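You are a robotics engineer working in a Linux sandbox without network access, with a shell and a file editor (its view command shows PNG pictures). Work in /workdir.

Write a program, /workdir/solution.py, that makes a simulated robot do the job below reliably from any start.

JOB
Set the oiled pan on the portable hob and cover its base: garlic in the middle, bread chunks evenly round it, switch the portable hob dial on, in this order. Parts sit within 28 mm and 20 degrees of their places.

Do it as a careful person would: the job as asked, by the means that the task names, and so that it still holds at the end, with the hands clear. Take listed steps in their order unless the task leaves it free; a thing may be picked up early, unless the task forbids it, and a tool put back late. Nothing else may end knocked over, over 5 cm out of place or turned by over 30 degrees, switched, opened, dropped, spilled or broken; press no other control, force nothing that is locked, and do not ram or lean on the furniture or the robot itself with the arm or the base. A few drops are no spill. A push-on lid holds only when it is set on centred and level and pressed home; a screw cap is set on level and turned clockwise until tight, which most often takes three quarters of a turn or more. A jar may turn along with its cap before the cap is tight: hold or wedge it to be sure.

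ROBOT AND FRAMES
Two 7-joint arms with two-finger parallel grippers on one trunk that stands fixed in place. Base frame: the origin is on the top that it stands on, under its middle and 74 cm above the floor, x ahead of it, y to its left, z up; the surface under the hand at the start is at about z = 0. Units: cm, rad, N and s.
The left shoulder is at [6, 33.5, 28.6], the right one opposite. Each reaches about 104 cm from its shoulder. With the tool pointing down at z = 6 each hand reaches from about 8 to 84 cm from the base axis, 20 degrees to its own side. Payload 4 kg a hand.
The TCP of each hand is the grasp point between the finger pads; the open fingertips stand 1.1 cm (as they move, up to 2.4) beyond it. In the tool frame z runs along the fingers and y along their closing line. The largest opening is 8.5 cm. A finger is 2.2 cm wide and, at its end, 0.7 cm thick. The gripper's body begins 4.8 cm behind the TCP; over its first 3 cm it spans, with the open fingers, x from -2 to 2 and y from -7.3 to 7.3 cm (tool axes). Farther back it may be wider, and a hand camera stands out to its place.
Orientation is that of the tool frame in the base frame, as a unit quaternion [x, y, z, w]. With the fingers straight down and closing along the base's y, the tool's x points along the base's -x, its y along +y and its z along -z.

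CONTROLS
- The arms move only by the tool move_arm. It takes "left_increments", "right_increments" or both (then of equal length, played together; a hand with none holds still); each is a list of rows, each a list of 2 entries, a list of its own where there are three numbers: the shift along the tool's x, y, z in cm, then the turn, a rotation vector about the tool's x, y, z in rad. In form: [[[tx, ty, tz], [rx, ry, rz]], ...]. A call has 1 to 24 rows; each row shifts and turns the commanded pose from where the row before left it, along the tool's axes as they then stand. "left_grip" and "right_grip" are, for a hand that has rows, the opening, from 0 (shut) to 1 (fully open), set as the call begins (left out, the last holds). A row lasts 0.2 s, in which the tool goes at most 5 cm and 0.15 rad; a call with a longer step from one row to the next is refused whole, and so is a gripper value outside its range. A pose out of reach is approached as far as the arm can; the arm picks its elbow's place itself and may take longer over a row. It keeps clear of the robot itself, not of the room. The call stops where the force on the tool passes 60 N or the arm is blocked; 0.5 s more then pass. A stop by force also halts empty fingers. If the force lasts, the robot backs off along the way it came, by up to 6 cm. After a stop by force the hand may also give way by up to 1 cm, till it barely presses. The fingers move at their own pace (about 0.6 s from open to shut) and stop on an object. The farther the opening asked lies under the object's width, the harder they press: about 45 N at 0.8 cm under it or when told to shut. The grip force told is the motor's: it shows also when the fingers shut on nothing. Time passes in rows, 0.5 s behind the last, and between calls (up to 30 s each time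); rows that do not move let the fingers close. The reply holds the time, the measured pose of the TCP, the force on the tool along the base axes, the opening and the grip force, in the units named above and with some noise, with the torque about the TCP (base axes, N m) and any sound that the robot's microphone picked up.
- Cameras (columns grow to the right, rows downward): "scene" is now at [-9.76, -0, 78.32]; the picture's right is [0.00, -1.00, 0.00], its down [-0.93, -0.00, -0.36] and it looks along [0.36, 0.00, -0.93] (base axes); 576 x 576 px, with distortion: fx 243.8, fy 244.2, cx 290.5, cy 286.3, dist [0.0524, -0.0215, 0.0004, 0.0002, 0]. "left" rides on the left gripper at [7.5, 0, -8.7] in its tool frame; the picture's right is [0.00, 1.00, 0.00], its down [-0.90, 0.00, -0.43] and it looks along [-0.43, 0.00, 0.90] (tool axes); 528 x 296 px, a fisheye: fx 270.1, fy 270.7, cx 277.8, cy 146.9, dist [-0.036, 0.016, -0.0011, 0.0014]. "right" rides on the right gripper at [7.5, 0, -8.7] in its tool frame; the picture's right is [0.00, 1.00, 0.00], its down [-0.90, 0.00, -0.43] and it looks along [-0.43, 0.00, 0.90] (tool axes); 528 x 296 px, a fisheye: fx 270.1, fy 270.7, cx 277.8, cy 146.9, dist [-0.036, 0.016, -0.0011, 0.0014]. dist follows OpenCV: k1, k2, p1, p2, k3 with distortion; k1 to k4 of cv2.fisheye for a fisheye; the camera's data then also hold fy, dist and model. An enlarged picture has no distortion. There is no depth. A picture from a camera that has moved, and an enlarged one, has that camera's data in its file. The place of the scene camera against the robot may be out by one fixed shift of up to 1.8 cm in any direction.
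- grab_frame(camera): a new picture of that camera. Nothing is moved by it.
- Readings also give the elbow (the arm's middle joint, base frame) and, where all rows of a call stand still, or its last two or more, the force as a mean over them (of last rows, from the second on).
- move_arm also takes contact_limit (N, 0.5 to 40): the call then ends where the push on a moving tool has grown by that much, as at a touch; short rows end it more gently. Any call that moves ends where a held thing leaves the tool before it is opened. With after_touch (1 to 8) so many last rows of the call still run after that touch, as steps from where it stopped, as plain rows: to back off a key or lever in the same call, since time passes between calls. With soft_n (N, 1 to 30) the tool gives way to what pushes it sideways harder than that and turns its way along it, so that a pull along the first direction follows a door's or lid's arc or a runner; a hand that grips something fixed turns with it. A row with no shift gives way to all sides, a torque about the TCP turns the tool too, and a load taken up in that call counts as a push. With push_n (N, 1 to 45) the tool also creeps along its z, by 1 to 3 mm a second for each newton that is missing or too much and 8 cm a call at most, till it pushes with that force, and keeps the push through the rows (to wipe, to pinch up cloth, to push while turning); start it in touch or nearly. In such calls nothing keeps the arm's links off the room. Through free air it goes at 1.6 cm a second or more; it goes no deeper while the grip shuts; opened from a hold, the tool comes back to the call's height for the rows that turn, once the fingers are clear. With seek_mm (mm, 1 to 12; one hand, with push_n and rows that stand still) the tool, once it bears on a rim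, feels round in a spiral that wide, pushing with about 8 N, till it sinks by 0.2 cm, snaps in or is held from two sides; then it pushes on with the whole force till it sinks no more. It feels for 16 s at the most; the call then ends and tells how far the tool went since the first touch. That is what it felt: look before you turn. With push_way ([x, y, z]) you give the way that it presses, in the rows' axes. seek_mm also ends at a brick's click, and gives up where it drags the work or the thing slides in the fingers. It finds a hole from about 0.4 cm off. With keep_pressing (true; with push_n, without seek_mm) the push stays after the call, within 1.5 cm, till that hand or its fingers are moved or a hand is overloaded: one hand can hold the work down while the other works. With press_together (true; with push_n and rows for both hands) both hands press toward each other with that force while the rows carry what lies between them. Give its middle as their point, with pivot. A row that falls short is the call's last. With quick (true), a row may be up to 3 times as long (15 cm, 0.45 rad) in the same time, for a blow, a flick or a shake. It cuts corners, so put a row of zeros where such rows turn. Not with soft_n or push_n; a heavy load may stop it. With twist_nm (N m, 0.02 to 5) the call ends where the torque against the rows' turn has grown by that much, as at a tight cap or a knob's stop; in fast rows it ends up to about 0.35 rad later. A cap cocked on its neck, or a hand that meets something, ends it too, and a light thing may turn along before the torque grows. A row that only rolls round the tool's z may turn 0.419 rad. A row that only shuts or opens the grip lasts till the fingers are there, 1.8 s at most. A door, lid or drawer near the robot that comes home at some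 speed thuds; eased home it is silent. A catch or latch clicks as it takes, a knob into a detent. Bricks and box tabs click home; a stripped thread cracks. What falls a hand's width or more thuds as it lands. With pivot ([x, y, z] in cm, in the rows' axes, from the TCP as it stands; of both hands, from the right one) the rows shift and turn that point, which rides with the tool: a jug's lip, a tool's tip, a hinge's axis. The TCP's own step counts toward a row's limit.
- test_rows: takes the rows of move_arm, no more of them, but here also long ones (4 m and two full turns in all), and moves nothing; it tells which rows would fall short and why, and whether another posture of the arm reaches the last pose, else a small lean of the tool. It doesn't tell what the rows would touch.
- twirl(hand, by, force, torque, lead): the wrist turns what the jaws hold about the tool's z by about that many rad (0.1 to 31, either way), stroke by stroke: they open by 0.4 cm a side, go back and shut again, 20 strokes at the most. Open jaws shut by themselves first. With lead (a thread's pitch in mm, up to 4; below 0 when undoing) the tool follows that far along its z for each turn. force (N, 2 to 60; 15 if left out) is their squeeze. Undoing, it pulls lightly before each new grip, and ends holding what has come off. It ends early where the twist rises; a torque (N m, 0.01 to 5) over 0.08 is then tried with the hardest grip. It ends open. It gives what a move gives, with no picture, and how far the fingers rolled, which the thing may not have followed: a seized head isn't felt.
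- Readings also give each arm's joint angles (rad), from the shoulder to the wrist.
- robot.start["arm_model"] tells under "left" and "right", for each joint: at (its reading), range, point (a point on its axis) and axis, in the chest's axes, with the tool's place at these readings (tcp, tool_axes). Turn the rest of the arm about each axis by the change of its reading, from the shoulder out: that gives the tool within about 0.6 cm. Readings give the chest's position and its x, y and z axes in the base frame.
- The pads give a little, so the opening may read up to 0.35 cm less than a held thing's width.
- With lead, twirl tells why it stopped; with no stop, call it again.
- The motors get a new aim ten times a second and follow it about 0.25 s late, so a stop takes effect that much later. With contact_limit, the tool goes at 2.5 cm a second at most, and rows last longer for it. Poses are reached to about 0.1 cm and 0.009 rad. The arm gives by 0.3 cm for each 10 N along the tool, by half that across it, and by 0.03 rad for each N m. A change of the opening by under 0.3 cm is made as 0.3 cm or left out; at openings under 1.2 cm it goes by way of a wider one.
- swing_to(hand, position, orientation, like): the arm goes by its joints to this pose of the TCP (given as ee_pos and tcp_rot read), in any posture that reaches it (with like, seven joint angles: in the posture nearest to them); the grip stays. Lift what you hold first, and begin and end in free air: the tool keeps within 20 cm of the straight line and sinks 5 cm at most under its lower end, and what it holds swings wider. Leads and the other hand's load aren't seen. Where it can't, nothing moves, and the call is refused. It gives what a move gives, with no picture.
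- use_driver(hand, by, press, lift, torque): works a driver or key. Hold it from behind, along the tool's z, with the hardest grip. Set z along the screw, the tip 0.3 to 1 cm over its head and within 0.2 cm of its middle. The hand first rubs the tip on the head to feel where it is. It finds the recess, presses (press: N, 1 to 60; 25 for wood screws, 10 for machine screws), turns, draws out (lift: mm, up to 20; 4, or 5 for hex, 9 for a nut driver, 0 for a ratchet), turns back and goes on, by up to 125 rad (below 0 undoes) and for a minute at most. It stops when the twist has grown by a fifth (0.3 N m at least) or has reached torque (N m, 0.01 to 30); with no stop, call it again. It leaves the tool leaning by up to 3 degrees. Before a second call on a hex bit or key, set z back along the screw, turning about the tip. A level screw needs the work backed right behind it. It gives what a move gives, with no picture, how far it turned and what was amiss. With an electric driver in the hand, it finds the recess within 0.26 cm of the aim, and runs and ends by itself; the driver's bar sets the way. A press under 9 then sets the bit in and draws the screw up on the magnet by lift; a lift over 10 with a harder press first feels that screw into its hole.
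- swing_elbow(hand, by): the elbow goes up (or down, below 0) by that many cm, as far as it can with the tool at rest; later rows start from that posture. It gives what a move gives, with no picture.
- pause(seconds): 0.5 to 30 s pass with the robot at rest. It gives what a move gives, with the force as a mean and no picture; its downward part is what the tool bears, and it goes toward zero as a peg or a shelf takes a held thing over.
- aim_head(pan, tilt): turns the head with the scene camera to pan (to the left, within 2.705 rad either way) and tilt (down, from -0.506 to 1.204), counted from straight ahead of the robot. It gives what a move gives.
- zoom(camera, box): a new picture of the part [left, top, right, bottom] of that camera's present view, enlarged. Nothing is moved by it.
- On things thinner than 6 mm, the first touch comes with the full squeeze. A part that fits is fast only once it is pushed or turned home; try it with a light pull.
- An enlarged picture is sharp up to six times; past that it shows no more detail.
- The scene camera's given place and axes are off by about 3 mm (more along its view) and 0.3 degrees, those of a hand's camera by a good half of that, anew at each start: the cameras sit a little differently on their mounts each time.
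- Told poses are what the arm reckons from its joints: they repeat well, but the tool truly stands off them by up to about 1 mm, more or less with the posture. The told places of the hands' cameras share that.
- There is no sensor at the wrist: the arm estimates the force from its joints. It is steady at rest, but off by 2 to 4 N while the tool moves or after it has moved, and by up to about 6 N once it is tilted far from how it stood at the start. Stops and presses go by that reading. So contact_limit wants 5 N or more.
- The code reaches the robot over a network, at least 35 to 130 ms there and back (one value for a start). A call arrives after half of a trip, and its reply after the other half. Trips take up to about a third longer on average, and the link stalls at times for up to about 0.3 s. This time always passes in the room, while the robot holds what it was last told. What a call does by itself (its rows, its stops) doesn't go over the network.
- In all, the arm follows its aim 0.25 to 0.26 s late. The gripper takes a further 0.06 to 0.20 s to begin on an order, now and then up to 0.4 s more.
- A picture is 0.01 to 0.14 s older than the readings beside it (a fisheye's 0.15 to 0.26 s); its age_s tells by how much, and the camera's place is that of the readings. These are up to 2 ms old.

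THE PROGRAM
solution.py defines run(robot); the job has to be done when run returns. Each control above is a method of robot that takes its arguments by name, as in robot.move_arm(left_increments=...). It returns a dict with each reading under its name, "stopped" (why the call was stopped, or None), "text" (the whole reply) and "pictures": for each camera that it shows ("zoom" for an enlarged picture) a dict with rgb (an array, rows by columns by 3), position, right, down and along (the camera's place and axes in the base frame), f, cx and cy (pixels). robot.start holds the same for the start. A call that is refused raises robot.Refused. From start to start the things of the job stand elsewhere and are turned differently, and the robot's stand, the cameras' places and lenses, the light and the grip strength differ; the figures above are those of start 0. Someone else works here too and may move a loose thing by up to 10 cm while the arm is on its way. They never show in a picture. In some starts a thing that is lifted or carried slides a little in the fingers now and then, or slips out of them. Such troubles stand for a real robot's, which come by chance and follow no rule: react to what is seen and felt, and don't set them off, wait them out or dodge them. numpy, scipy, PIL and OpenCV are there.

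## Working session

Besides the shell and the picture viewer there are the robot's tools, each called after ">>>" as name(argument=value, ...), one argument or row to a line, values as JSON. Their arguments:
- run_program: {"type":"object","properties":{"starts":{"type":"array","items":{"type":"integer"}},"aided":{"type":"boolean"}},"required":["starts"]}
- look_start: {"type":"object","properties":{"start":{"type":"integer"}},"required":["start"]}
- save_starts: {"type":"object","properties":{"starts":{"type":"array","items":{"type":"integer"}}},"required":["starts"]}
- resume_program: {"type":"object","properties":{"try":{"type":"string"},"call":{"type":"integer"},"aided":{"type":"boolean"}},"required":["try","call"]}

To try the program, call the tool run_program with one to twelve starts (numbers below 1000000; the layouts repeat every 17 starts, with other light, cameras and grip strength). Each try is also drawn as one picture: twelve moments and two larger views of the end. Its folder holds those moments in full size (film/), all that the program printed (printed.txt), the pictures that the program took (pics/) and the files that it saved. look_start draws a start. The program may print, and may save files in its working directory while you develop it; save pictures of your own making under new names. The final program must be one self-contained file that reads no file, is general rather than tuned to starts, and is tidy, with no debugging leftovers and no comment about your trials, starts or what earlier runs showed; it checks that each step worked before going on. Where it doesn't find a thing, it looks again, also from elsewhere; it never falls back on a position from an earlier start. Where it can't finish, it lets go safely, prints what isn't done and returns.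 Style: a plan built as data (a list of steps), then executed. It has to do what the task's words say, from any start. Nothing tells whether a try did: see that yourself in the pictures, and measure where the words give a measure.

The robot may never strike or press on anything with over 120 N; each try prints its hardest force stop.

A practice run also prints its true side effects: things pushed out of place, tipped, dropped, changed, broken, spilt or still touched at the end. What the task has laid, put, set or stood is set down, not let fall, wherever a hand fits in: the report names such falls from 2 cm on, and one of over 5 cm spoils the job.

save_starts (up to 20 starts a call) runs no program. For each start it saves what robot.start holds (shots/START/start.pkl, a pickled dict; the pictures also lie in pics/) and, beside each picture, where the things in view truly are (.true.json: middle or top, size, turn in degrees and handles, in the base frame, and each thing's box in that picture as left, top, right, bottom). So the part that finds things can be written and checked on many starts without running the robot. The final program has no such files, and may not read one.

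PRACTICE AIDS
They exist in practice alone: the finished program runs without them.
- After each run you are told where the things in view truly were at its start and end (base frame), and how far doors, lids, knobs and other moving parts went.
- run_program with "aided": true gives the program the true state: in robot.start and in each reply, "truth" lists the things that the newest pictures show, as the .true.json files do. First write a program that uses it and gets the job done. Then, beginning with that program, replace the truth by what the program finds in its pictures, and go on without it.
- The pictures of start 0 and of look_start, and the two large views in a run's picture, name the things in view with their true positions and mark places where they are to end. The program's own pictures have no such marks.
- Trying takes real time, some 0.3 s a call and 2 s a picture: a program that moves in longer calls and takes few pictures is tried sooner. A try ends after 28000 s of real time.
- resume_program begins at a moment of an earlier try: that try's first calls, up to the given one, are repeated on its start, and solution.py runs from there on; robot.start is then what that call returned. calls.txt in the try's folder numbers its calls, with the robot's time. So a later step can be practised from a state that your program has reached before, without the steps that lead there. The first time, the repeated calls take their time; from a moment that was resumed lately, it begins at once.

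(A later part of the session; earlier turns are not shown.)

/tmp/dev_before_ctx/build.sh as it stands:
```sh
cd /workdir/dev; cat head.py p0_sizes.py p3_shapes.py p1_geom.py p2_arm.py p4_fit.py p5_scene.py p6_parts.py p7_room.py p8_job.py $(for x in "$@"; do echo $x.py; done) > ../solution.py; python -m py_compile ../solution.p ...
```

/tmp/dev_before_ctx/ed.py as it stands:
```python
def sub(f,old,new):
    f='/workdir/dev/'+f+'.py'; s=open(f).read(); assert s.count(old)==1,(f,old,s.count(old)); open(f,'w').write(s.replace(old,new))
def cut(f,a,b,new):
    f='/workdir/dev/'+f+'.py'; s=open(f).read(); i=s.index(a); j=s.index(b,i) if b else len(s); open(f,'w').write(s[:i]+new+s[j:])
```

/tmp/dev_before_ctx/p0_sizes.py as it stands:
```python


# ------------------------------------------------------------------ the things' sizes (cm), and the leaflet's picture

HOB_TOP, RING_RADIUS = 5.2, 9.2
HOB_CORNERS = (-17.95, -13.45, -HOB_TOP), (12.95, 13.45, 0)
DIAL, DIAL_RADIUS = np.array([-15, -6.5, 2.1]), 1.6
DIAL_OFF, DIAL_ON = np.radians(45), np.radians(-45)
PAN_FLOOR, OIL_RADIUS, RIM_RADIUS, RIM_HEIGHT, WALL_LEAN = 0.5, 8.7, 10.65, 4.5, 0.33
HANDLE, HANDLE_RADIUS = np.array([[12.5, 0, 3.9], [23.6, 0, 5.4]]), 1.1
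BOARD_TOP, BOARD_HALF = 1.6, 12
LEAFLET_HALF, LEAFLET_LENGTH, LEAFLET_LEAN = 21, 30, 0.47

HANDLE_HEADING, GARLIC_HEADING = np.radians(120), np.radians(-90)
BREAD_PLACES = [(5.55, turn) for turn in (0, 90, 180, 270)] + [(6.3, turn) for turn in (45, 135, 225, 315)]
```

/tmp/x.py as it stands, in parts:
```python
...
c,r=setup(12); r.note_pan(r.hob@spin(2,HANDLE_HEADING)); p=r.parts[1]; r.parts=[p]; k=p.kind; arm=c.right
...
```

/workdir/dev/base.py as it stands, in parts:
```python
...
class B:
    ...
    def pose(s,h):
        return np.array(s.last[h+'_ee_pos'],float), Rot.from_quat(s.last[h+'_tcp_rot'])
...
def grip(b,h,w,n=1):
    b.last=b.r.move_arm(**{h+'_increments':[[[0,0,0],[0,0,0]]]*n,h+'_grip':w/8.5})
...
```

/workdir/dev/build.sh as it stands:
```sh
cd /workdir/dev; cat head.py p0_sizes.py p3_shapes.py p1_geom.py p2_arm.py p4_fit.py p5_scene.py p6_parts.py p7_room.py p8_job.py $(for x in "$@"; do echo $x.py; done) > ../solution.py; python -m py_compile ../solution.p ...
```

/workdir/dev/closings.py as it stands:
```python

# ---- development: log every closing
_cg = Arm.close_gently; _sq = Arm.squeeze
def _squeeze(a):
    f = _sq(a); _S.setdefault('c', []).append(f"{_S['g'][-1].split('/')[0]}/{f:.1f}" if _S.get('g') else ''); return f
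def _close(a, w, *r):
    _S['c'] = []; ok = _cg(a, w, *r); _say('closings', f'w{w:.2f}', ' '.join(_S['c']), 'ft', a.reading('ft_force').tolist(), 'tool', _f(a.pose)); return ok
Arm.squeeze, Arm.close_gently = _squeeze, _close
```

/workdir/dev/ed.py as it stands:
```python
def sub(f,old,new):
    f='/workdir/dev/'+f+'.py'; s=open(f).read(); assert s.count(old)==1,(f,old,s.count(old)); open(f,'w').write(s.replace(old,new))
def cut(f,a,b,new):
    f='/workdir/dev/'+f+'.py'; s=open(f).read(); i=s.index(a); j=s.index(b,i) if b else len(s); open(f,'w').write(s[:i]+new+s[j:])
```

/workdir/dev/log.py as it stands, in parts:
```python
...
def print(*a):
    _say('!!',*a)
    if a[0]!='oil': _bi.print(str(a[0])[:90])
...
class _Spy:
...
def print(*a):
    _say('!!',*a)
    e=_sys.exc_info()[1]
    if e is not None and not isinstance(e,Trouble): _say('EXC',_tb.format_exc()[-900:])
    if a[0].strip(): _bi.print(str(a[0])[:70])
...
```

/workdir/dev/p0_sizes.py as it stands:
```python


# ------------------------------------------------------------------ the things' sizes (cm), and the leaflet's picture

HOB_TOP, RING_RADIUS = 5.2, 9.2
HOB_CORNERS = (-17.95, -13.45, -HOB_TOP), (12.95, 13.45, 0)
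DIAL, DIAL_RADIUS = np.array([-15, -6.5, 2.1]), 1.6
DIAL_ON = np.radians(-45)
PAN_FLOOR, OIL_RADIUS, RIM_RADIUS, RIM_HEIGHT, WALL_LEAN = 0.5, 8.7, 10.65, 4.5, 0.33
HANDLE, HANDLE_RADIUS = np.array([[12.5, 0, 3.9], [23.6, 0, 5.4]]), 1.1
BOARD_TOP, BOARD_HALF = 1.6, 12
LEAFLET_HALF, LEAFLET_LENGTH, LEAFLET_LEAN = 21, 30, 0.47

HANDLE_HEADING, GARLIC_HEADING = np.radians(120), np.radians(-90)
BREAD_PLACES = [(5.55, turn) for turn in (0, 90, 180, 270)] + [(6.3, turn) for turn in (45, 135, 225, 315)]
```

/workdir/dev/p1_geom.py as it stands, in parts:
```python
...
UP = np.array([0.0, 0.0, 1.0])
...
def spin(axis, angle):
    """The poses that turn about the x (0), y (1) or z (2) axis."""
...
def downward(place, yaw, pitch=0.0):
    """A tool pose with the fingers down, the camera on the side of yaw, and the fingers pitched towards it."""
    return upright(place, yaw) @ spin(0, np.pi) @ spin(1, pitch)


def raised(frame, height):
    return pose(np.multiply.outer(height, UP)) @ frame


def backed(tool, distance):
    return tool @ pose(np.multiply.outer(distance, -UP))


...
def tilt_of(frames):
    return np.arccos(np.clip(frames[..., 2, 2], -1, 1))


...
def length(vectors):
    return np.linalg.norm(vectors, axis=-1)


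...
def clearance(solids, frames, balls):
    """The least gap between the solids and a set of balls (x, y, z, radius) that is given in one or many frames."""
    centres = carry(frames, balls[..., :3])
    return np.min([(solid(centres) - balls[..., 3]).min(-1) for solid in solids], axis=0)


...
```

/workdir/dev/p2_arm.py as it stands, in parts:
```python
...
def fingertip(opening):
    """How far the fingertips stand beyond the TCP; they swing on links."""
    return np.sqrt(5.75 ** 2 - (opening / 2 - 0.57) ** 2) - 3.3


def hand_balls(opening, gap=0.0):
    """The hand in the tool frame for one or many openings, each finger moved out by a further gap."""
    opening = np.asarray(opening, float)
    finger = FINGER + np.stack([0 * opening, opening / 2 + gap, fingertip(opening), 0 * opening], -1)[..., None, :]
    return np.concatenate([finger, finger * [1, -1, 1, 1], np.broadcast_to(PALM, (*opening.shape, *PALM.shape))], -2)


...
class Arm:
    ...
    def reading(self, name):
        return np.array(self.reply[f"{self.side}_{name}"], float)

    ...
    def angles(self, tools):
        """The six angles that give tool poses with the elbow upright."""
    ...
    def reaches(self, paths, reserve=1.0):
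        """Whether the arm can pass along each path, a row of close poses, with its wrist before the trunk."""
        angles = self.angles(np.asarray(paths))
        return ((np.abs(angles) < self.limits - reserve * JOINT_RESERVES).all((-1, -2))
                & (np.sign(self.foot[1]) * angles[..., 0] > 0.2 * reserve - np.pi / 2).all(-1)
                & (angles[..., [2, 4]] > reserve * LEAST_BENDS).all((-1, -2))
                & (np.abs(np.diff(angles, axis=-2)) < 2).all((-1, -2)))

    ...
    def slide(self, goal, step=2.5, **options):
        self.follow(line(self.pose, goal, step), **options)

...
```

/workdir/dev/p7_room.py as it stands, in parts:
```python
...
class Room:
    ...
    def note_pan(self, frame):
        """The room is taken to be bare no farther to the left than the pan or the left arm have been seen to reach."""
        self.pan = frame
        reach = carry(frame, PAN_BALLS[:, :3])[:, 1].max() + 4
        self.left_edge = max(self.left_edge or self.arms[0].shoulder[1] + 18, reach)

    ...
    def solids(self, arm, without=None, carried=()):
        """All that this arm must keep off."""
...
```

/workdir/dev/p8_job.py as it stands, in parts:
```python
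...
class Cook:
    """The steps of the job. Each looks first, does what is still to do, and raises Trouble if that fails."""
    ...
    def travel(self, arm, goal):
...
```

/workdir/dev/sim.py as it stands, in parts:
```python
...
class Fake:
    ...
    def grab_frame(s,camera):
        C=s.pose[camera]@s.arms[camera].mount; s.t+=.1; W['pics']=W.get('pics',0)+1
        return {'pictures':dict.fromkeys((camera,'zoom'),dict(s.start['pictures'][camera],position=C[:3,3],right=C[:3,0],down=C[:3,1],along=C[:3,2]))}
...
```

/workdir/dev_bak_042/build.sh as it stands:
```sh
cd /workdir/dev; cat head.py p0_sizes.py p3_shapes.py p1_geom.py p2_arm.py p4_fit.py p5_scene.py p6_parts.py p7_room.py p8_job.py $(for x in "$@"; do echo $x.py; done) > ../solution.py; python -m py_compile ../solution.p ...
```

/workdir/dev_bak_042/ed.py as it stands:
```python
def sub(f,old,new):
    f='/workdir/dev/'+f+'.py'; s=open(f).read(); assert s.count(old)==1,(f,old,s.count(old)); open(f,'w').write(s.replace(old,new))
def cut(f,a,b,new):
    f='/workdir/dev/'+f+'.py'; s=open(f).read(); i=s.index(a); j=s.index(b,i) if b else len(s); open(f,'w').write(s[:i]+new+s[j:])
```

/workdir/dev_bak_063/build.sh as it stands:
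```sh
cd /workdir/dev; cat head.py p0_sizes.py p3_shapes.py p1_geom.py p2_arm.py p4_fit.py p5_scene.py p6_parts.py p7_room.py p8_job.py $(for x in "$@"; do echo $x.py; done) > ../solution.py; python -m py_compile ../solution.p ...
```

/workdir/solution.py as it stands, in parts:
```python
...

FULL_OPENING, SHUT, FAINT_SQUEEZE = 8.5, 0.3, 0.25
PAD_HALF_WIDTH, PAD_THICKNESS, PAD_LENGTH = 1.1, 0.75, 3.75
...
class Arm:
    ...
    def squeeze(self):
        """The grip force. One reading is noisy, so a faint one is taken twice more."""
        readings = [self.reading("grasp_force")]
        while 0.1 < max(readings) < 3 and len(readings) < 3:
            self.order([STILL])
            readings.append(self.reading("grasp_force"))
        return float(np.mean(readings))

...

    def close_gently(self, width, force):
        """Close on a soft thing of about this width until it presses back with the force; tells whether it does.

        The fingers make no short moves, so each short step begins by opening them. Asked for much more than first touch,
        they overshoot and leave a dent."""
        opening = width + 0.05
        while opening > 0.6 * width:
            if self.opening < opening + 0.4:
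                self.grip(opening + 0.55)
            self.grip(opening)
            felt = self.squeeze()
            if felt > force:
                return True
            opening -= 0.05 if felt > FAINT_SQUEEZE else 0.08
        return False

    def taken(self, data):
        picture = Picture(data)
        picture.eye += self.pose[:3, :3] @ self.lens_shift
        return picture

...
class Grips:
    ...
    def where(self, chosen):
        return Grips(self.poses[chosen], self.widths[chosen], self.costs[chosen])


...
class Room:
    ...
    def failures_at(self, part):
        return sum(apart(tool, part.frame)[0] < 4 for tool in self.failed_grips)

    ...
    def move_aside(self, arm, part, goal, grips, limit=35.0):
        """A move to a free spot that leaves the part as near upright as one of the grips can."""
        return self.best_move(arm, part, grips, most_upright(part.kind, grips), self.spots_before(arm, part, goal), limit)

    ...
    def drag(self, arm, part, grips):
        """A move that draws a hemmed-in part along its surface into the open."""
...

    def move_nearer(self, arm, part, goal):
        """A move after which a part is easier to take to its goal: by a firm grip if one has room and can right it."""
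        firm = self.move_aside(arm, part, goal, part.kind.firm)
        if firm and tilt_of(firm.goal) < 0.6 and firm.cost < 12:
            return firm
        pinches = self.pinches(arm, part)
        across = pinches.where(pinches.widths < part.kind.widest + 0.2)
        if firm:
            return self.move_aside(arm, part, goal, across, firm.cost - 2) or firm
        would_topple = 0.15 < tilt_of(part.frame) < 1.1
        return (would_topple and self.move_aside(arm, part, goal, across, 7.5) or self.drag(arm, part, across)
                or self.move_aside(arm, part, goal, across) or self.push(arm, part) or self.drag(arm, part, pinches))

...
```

>>> resume_program(
  try="067_start1054",
  call=1481,
  aided=true,
)

```text
start 1054: the program ran to its end; ended at 2934 s after 39 calls; force stops 0; side effects: none; picture: runs/074_start1054/film.png
truly, at the start (base frame, cm): oiled pan middle [47.2, 26.5, 3.3], turned 15.0 degrees; garlic clove middle [43.6, -16.4, 0.9], turned -55.0 degrees; bread chunk middle [27.3, -11.7, 2.3], turned -178.0 degrees; bread chunk middle [29.6, -38.6, 2.4], turned -73.0 degrees; bread chunk middle [13.4, -18.8, 1.5], turned -22.0 degrees; bread chunk middle [22.6, -34.9, 3.1], turned -23.0 degrees; bread chunk middle [39.9, -41.7, 1.5], turned 63.0 degrees; bread chunk middle [15.7, -27.1, 1.5], turned 80.0 degrees; bread chunk middle [37.8, -24.9, 3.1], turned 91.0 degrees; bread chunk middle [40.6, -34.9, 3.1], turned -162.0 degrees; portable hob dial middle [18.8, -3.1, 6.3], turned to 0.0 degrees (shut 0.0, open 90.0); leaflet middle [57.4, -26.6, 13.3], turned -90.0 degrees; bread board middle [30.0, -25.1, 0.8], turned -90.0 degrees
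truly, at the end (base frame, cm): oiled pan middle [30.8, 9.4, 8.5], turned -150.0 degrees; garlic clove middle [34.2, 4.1, 6.6], turned -91.0 degrees; bread chunk middle [27.6, -11.9, 2.1], turned -174.0 degrees; bread chunk middle [28.6, 4.4, 7.2], turned 176.0 degrees; bread chunk middle [34.0, -1.0, 7.2], turned -93.0 degrees; bread chunk middle [31.7, -16.3, 2.8], turned -110.0 degrees; bread chunk middle [38.6, 8.4, 7.1], turned 45.0 degrees; bread chunk middle [16.2, -30.1, 1.5], turned 101.0 degrees; bread chunk middle [34.3, 9.7, 7.2], turned 92.0 degrees; bread chunk middle [39.6, 4.0, 7.2], turned -2.0 degrees; portable hob dial middle [18.8, -3.1, 6.3], turned to 0.0 degrees (shut 0.0, open 90.0); bread board middle [30.1, -25.7, 0.8], turned -89.0 degrees; leaflet middle [57.4, -26.6, 13.3], turned -90.0 degrees
truly, parts that move: portable hob dial turns from 0 (shut) to 90 (open) degrees: 0 at the start, 0 to 0 on the way, 0 at the end
{'right_ee_pos': [22.59, -28.43, 8.55], 'right_tcp_rot': [0.042, 0.976, -0.075, -0.201], 'right_width': 3.52, 'right_grasp_force': 0.0, 'right_ft_force': [0.8, -0.7, -0.4], 'stopped': None}
[16.2, -30.1, 1.5] y101.0 t0
3.45>3.45 [0.0, 0.1, 0.1] 1.3s  ft [0.7, -0.8, -0.5] [16.2, -30.1, 1.5] y101.0 t0
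3.37>3.31 [0.1, 0.2, 0.0] 1.5s  ft [0.8, -0.8, -0.5] [16.2, -30.1, 1.5] y101.0 t0
3.29>3.31 [0.2, 0.0, 0.0] 1.3s  ft [0.8, -0.8, -0.5] [16.2, -30.1, 1.5] y101.0 t0
3.21>3.24 [0.0, 0.0, 0.0] 1.3s  ft [0.8, -0.7, -0.4] [16.2, -30.1, 1.5] y101.0 t0
3.13>3.13 [0.1, 0.1, 0.1] 1.4s  ft [0.8, -0.8, -0.4] [16.2, -30.1, 1.5] y101.0 t0
3.05>3.04 [0.0, 0.1, 0.1] 1.3s  ft [0.8, -0.7, -0.3] [16.2, -30.1, 1.5] y101.0 t0
2.97>2.92 [0.1, 0.1, 0.0] 1.3s  ft [0.8, -0.7, -0.4] [16.2, -30.1, 1.5] y101.0 t0
```

```bash
cd /workdir && cat > dev/probe8.py <<'E'

def run(robot):
    c = Cook(_Spy(robot)); arm = c.right
    c.room.hob = pose([33.8, 3.4, 5.2]); c.room.note_pan(c.room.hob @ spin(2, HANDLE_HEADING)); c.room.board = pose([30.1, -25.7, 1.6])
    def truth(p):
        o = arm.robot.grab_frame(camera="right")
        t = min([t for t in o["truth"] if t["name"] == "bread chunk"], key=lambda t: length(np.subtract(t["centre"], p)))
        _bi.print(t['centre'], t['yaw'], t.get('tilt')); return t
    def close(o):
        arm.grip(o + 0.55); t = _S['t']; n = _S.get('stops', 0)
        arm.grip(o)
        F = float(arm.reading("grasp_force"))
        return F, f"{round(100 * (arm.opening - o)):+d}/{F}" + (f"({_S['t'] - t:.1f})" if _S['t'] - t > 1.52 else "") + ("STOP" if _S.get('stops', 0) > n else "")
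    arm.slide(raised(arm.pose, 6), slack=9)
    p, yaw = np.array([31.7, -16.3, 2.8]), np.radians(-110)
    for across, start in ((0, 3.75), (np.pi / 2, 4.6)):
        tools = [downward(p + (fingertip(start) - 0.7) * UP, yaw + across + flip) for flip in (0, np.pi)]
        tool = min([t for t in tools if arm.reaches(t[None])], key=lambda t: abs(arm.angles(t)[5]))
        arm.grip(start + 1.2); c.travel(arm, raised(tool, 8)); arm.slide(tool, contact_limit=6, slack=9)
        o = start
        while close(o)[0] < 0.3 and o > 2.5: o -= 0.06
        _bi.print('first touch', round(o, 2))
        for step in range(9):
            R = [close(o - 0.05 * step) for _ in range(12)]
            _bi.print(f"{o - 0.05 * step:.2f}:", ' '.join(r[1] for r in R))
            if step > 1 and max(r[0] for r in R[-3:]) < 0.3: break
        t = truth(p); p, yaw = np.array(t['centre']), np.radians(t['yaw'])
        arm.grip(start + 1.2); arm.slide(raised(arm.pose, 8), slack=9)
E
sh dev/build.sh log probe8
```

```text
1975 ../solution.py
```

>>> resume_program(
  try="067_start1054",
  call=1481,
  aided=true,
)

```text
start 1054: the program crashed; ended at 2905 s after 4 calls; force stops 0; side effects: none; picture: runs/075_start1054/film.png
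truly, at the start (base frame, cm): oiled pan middle [47.2, 26.5, 3.3], turned 15.0 degrees; garlic clove middle [43.6, -16.4, 0.9], turned -55.0 degrees; bread chunk middle [27.3, -11.7, 2.3], turned -178.0 degrees; bread chunk middle [29.6, -38.6, 2.4], turned -73.0 degrees; bread chunk middle [13.4, -18.8, 1.5], turned -22.0 degrees; bread chunk middle [22.6, -34.9, 3.1], turned -23.0 degrees; bread chunk middle [39.9, -41.7, 1.5], turned 63.0 degrees; bread chunk middle [15.7, -27.1, 1.5], turned 80.0 degrees; bread chunk middle [37.8, -24.9, 3.1], turned 91.0 degrees; bread chunk middle [40.6, -34.9, 3.1], turned -162.0 degrees; portable hob dial middle [18.8, -3.1, 6.3], turned to 0.0 degrees (shut 0.0, open 90.0); leaflet middle [57.4, -26.6, 13.3], turned -90.0 degrees; bread board middle [30.0, -25.1, 0.8], turned -90.0 degrees
truly, at the end (base frame, cm): oiled pan middle [30.8, 9.4, 8.5], turned -150.0 degrees; garlic clove middle [34.2, 4.1, 6.6], turned -91.0 degrees; bread chunk middle [27.6, -11.9, 2.1], turned -174.0 degrees; bread chunk middle [28.6, 4.4, 7.2], turned 176.0 degrees; bread chunk middle [34.0, -1.0, 7.2], turned -93.0 degrees; bread chunk middle [31.7, -16.3, 2.8], turned -110.0 degrees; bread chunk middle [38.6, 8.4, 7.1], turned 45.0 degrees; bread chunk middle [16.2, -30.1, 1.5], turned 101.0 degrees; bread chunk middle [34.3, 9.7, 7.2], turned 92.0 degrees; bread chunk middle [39.6, 4.0, 7.2], turned -2.0 degrees; portable hob dial middle [18.8, -3.1, 6.3], turned to 0.0 degrees (shut 0.0, open 90.0); bread board middle [30.1, -25.7, 0.8], turned -89.0 degrees; leaflet middle [57.4, -26.6, 13.3], turned -90.0 degrees
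truly, parts that move: portable hob dial turns from 0 (shut) to 90 (open) degrees: 0 at the start, 0 to 0 on the way, 0 at the end
Traceback (most recent call last):
  File "solution.py", line 1965, in run
    tool = min([t for t in tools if arm.reaches(t[None])], key=lambda t: abs(arm.angles(t)[5]))
ValueError: min() iterable argument is empty
```

```bash
cd /workdir && python - <<'E'
exec(open('dev/ed.py').read())
sub('probe8',"""        tools = [downward(p + (fingertip(start) - 0.7) * UP, yaw + across + flip) for flip in (0, np.pi)]
        tool = min([t for t in tools if arm.reaches(t[None])], key=lambda t: abs(arm.angles(t)[5]))
""","""        tools = [backed(downward(p - 0.6 * UP, yaw + across + flip, pitch) @ spin(0, roll), fingertip(start)) for flip in (0, np.pi) for pitch in np.arange(-.6, .61, .1) for roll in (0, .1, -.1, .2, -.2)]
        ok = [t for t in tools if arm.reaches(np.array([raised(t, 8), t])) and clearance(c.room.solids(arm), t, hand_balls(start + 1.2)) > 0.2]
        _bi.print(len(ok), arm.shoulder, arm.limits, arm.angles(tools[30]).round(2))
        if not ok: continue
        tool = min(ok, key=lambda t: np.pi - tilt_of(t) + 3 * abs(t[2, 1]))
""")
E
sh dev/build.sh log probe8
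```

```text
1978 ../solution.py
```

>>> resume_program(
  try="067_start1054",
  call=1481,
  aided=true,
)

```text
start 1054: the program ran to its end; ended at 3442 s after 393 calls; force stops 0; side effects: none; picture: runs/076_start1054/film.png
truly, at the start (base frame, cm): oiled pan middle [47.2, 26.5, 3.3], turned 15.0 degrees; garlic clove middle [43.6, -16.4, 0.9], turned -55.0 degrees; bread chunk middle [27.3, -11.7, 2.3], turned -178.0 degrees; bread chunk middle [29.6, -38.6, 2.4], turned -73.0 degrees; bread chunk middle [13.4, -18.8, 1.5], turned -22.0 degrees; bread chunk middle [22.6, -34.9, 3.1], turned -23.0 degrees; bread chunk middle [39.9, -41.7, 1.5], turned 63.0 degrees; bread chunk middle [15.7, -27.1, 1.5], turned 80.0 degrees; bread chunk middle [37.8, -24.9, 3.1], turned 91.0 degrees; bread chunk middle [40.6, -34.9, 3.1], turned -162.0 degrees; portable hob dial middle [18.8, -3.1, 6.3], turned to 0.0 degrees (shut 0.0, open 90.0); leaflet middle [57.4, -26.6, 13.3], turned -90.0 degrees; bread board middle [30.0, -25.1, 0.8], turned -90.0 degrees
truly, at the end (base frame, cm): oiled pan middle [30.8, 9.4, 8.5], turned -150.0 degrees; garlic clove middle [34.2, 4.1, 6.6], turned -91.0 degrees; bread chunk middle [27.6, -11.9, 2.1], turned -174.0 degrees; bread chunk middle [28.6, 4.4, 7.2], turned 176.0 degrees; bread chunk middle [34.0, -1.0, 7.2], turned -93.0 degrees; bread chunk middle [31.7, -15.7, 2.8], turned -103.0 degrees; bread chunk middle [38.6, 8.4, 7.1], turned 45.0 degrees; bread chunk middle [16.2, -30.1, 1.5], turned 101.0 degrees; bread chunk middle [34.3, 9.7, 7.2], turned 92.0 degrees; bread chunk middle [39.6, 4.0, 7.2], turned -2.0 degrees; portable hob dial middle [18.8, -3.1, 6.3], turned to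 0.0 degrees (shut 0.0, open 90.0); bread board middle [30.1, -25.7, 0.8], turned -89.0 degrees; leaflet middle [57.4, -26.6, 13.3], turned -90.0 degrees
truly, parts that move: portable hob dial turns from 0 (shut) to 90 (open) degrees: 0 at the start, 0 to 0 on the way, 0 at the end
11 [  6.   -33.02  28.59] [3.05433 2.19911 2.53073 3.05433 2.04204 3.05433] [0.58 0.51 2.3  0.   0.32 2.5 ]
first touch 3.57
3.57: -1/0.4 -1/0.7 -1/0.3 +4/0.4 +4/0.3 +4/0.1 +4/0.1 +4/0.5 +6/0.5 +4/0.1 +6/0.0 +6/0.0
3.52: +0/0.4 +4/0.7 +4/0.5 +4/0.5 +4/0.3 +9/0.0 +9/0.5 +0/0.6 +0/0.6 +0/0.5 +4/0.1 +4/0.5
3.47: +0/1.3 +5/0.9 +5/0.2 +5/0.4 +5/0.3 +5/0.5 +0/0.4 +0/0.6 +5/0.7 +5/0.1 +5/0.7 +5/0.2
3.42: +5/1.0 +5/0.4 -11/1.6(2.5) +5/0.7 +5/0.4 +3/0.6 +3/0.7 +3/0.3 +3/0.8 +5/0.0 +5/0.2 +5/0.3
3.37: -13/2.5(2.5) -8/2.2 -8/1.8(1.6) -1/1.2 +3/0.9 -13/2.6(2.2) -8/2.2 -1/0.8 +3/0.3 -13/2.3(2.5) -8/2.2(1.6) -1/1.2
3.32: -3/2.0 +4/1.2 -8/2.1 +4/0.9 +4/0.9 -8/1.5 +4/1.2 -8/2.3(1.6) +4/1.3 -8/2.3 +4/1.3 -8/2.1
3.27: -3/1.6 -3/2.2(1.6) +2/0.1(1.7)STOP +2/0.6 +4/0.3 +4/0.2 +4/0.3(1.7) +4/0.5 +9/0.1 +2/0.6 +2/0.3 +2/0.2
3.22: -9/1.4 -9/1.9 +2/1.0 +2/0.4 +2/0.3 +7/1.1(1.7) +7/0.8 -9/1.8(1.6) +2/0.8 +2/0.8 -9/2.4 -9/2.4
3.17: -4/1.8 +3/0.9 -9/2.3 +3/1.2 -4/1.8 +3/1.4 -4/2.4(1.6) +3/0.7 +3/0.2(1.8)STOP +3/1.1 -13/2.1(2.5) -9/1.7
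[32.0, -16.0, 2.8] -117.0 165
19 [  6.   -33.02  28.59] [3.05433 2.19911 2.53073 3.05433 2.04204 3.05433] [0.58 0.52 2.29 0.   0.33 1.05]
first touch 4.42
4.42: +7/0.8 +7/0.3 +7/0.3 +7/0.7 -3/0.2 +2/0.4 +2/0.9 +2/0.4 +2/0.0 +7/0.3 +7/0.3 +7/0.4
4.37: +2/0.6 +2/0.4 -14/1.6(2.5) -14/1.8(2.3) +7/0.7 -14/2.1(2.5) +7/0.2 +7/0.3 +0/1.0 +2/1.1 +2/0.3 +2/0.7
4.32: +0/0.7 +5/0.6 +5/0.0STOP -11/1.6(2.3) -11/1.8(2.5) -11/1.4(2.5) -11/1.3(2.3) -11/2.0(2.5) -11/1.9(2.5) +5/0.1 +7/0.5 +0/1.0
4.27: -11/1.3(2.5) -11/1.7(2.5) +1/1.2 +1/1.3 +5/0.4 +5/0.6 -11/1.4(2.4) -11/2.2(2.5) +5/0.7 -15/1.0(2.5) +5/0.0 +5/0.6
4.22: +1/0.0STOP -10/1.8(2.5) -10/1.7(2.4) -10/1.4(2.5) -15/1.2(2.5) +6/0.7 +6/0.1 +6/0.1 +6/0.0 +6/0.1 +6/0.1 +6/0.2
[31.7, -15.7, 2.8] -103.0 165
```

```bash
cd /workdir && cp -r dev dev_bak_076 && python - <<'E'
exec(open('dev/ed.py').read())
cut('p2_arm','    def close_gently(self, width, force):','    def taken(self, data):','''    def close_gently(self, width, force):
        """Close on a soft thing of about this width until it presses back with the force; tells whether it does.

        The fingers make no short moves, so each short step begins by opening them. Asked for much more than first touch,
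        they overshoot and leave a dent. So each touch lowers the force that is wanted, and a thing that gives way is spared."""
        opening, step = width + 0.05, 0.08
        while opening > 0.6 * width:
            if self.opening < opening + 0.4:
                self.grip(opening + 0.55)
            self.grip(opening)
            gave_way, felt = self.reply["stopped"], self.squeeze()
            if felt > force:
                return True
            if felt > FAINT_SQUEEZE:
                force, step = max(0.75 * force, LEAST_SQUEEZE), 0.05
            opening -= 0.02 if gave_way else step
        return False

''')
sub('p2_arm','FULL_OPENING, SHUT, FAINT_SQUEEZE = 8.5, 0.3, 0.25','FULL_OPENING, SHUT = 8.5, 0.3\nFAINT_SQUEEZE, LEAST_SQUEEZE = 0.25, 0.45')
sub('p2_arm','''they overshoot and leave a dent. So each touch lowers the force that is wanted, and a thing that gives way is spared."""''','''they overshoot and leave a dent. So each touch lowers the force wanted, and what gives way is hardly followed."""''')
cut('p7_room','    def move_nearer(self, arm, part, goal):','        if firm:\n','''    def move_nearer(self, arm, part, goal):
        """A move after which a part is easier to take to its goal: by a firm grip if one has room and can right it.

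        Where grips fail, every second try is to draw the part into the open."""
        firm, rather_drag = self.move_aside(arm, part, goal, part.kind.firm), self.failures_at(part) % 2
        if firm and tilt_of(firm.goal) < 0.6 and firm.cost < 12 and not rather_drag:
            return firm
        pinches = self.pinches(arm, part)
        across = pinches.where(pinches.widths < part.kind.widest + 0.2)
        if rather_drag and (drag := self.drag(arm, part, across)):
            return drag
''')
s=open('dev/closings.py').read()
s=s.replace("    f = _sq(a); _S.setdefault('c', []).append(f\"{_S['g'][-1].split('/')[0]}/{f:.1f}\"","    st = 'STOP' if a.reply['stopped'] else ''; f = _sq(a); _S.setdefault('c', []).append(f\"{_S['g'][-1].split('/')[0]}/{f:.2f}{st}\"")
s+="_S['keep'] = 0\n"
open('dev/closings.py','w').write(s)
E
cat dev/closings.py; sh dev/build.sh; awk 'length>125' solution.py; diff dev/final_v4.py solution.py; (timeout 500 python dev/sim.py 1 | tail -5 | cut -c1-200)
```

```text
# ---- development: log every closing
_cg = Arm.close_gently; _sq = Arm.squeeze
def _squeeze(a):
    st = 'STOP' if a.reply['stopped'] else ''; f = _sq(a); _S.setdefault('c', []).append(f"{_S['g'][-1].split('/')[0]}/{f:.2f}{st}" if _S.get('g') else ''); return f
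def _close(a, w, *r):
    _S['c'] = []; ok = _cg(a, w, *r); _say('closings', f'w{w:.2f}', ' '.join(_S['c']), 'ft', a.reading('ft_force').tolist(), 'tool', _f(a.pose)); return ok
Arm.squeeze, Arm.close_gently = _squeeze, _close
_S['keep'] = 0
1871 ../solution.py
254c254,255
< FULL_OPENING, SHUT, FAINT_SQUEEZE = 8.5, 0.3, 0.25
---
> FULL_OPENING, SHUT = 8.5, 0.3
> FAINT_SQUEEZE, LEAST_SQUEEZE = 0.25, 0.45
467,468c468,469
<         they overshoot and leave a dent."""
<         opening = width + 0.05
---
>         they overshoot and leave a dent. So each touch lowers the force wanted, and what gives way is hardly followed."""
>         opening, step = width + 0.05, 0.08
473c474
<             felt = self.squeeze()
---
>             gave_way, felt = self.reply["stopped"], self.squeeze()
476c477,479
<             opening -= 0.05 if felt > FAINT_SQUEEZE else 0.08
---
>             if felt > FAINT_SQUEEZE:
>                 force, step = max(0.75 * force, LEAST_SQUEEZE), 0.05
>             opening -= 0.02 if gave_way else step
1278,1280c1281,1285
<         """A move after which a part is easier to take to its goal: by a firm grip if one has room and can right it."""
<         firm = self.move_aside(arm, part, goal, part.kind.firm)
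<         if firm and tilt_of(firm.goal) < 0.6 and firm.cost < 12:
---
>         """A move after which a part is easier to take to its goal: by a firm grip if one has room and can right it.
> 
>         Where grips fail, every second try is to draw the part into the open."""
>         firm, rather_drag = self.move_aside(arm, part, goal, part.kind.firm), self.failures_at(part) % 2
>         if firm and tilt_of(firm.goal) < 0.6 and firm.cost < 12 and not rather_drag:
1283a1289,1290
>         if rather_drag and (drag := self.drag(arm, part, across)):
>             return dragTraceback (most recent call last):
  File "/workdir/dev/sim.py", line 6, in <module>
    TL={(it['s'],it['i']):it['O'] for it in pickle.load(open('/workdir/dev/state3.pkl','rb'))[2] if it['O'][2,2]<.99}
                                                        ~~~~^^^^^^^^^^^^^^^^^^^^^^^^^^^^^^^^
FileNotFoundError: [Errno 2] No such file or directory: '/workdir/dev/state3.pkl'
```

```bash
cd /workdir && ls && ls runs | tail -5 && wc -l solution.py && diff solution.py dev/final_v4.py; cat dev/build.sh
```

```text
__pycache__
data
dev
dev_bak_042
dev_bak_045
dev_bak_056
dev_bak_061
dev_bak_063
dev_bak_076
pics
runs
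shots
solution.py
start0
072_start1054
073_start1054
074_start1054
075_start1054
076_start1054
1871 solution.py
254,255c254
< FULL_OPENING, SHUT = 8.5, 0.3
< FAINT_SQUEEZE, LEAST_SQUEEZE = 0.25, 0.45
---
> FULL_OPENING, SHUT, FAINT_SQUEEZE = 8.5, 0.3, 0.25
468,469c467,468
<         they overshoot and leave a dent. So each touch lowers the force wanted, and what gives way is hardly followed."""
<         opening, step = width + 0.05, 0.08
---
>         they overshoot and leave a dent."""
>         opening = width + 0.05
474c473
<             gave_way, felt = self.reply["stopped"], self.squeeze()
---
>             felt = self.squeeze()
477,479c476
<             if felt > FAINT_SQUEEZE:
<                 force, step = max(0.75 * force, LEAST_SQUEEZE), 0.05
<             opening -= 0.02 if gave_way else step
---
>             opening -= 0.05 if felt > FAINT_SQUEEZE else 0.08
1281,1285c1278,1280
<         """A move after which a part is easier to take to its goal: by a firm grip if one has room and can right it.
< 
<         Where grips fail, every second try is to draw the part into the open."""
<         firm, rather_drag = self.move_aside(arm, part, goal, part.kind.firm), self.failures_at(part) % 2
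<         if firm and tilt_of(firm.goal) < 0.6 and firm.cost < 12 and not rather_drag:
---
>         """A move after which a part is easier to take to its goal: by a firm grip if one has room and can right it."""
>         firm = self.move_aside(arm, part, goal, part.kind.firm)
>         if firm and tilt_of(firm.goal) < 0.6 and firm.cost < 12:
1289,1290d1283
<         if rather_drag and (drag := self.drag(arm, part, across)):
<             return drag
cd /workdir/dev; cat head.py p0_sizes.py p3_shapes.py p1_geom.py p2_arm.py p4_fit.py p5_scene.py p6_parts.py p7_room.py p8_job.py $(for x in "$@"; do echo $x.py; done) > ../solution.py; python -m py_compile ../solution.py && wc -l ../solution.py
```

```bash
cd /workdir && cp solution.py dev/final_v5.py && cp -r dev dev_bak_077 2>/dev/null; du -sh dev_bak_077; sed -n 455,490p solution.py; df -h /workdir | tail -1
```

```text
43M	dev_bak_077
        self.order([STILL] * 3, **order)
        for _ in range(5):
            before = self.opening
            if abs(before - opening) < 0.1:
                break
            self.order([STILL] * 2, **order if abs(before - opening) > 0.4 else {})
            if abs(self.opening - before) < 0.05 and not self.reply["stopped"]:
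                break

    def close_gently(self, width, force):
        """Close on a soft thing of about this width until it presses back with the force; tells whether it does.

        The fingers make no short moves, so each short step begins by opening them. Asked for much more than first touch,
        they overshoot and leave a dent. So each touch lowers the force wanted, and what gives way is hardly followed."""
        opening, step = width + 0.05, 0.08
        while opening > 0.6 * width:
            if self.opening < opening + 0.4:
                self.grip(opening + 0.55)
            self.grip(opening)
            gave_way, felt = self.reply["stopped"], self.squeeze()
            if felt > force:
                return True
            if felt > FAINT_SQUEEZE:
                force, step = max(0.75 * force, LEAST_SQUEEZE), 0.05
            opening -= 0.02 if gave_way else step
        return False

    def taken(self, data):
        picture = Picture(data)
        picture.eye += self.pose[:3, :3] @ self.lens_shift
        return picture

    def look(self):
        return self.taken(self.robot.grab_frame(camera=self.side)["pictures"][self.side])

    def zoom(self, box):
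/dev/vda        252G  4.9G   77G   6% /
```

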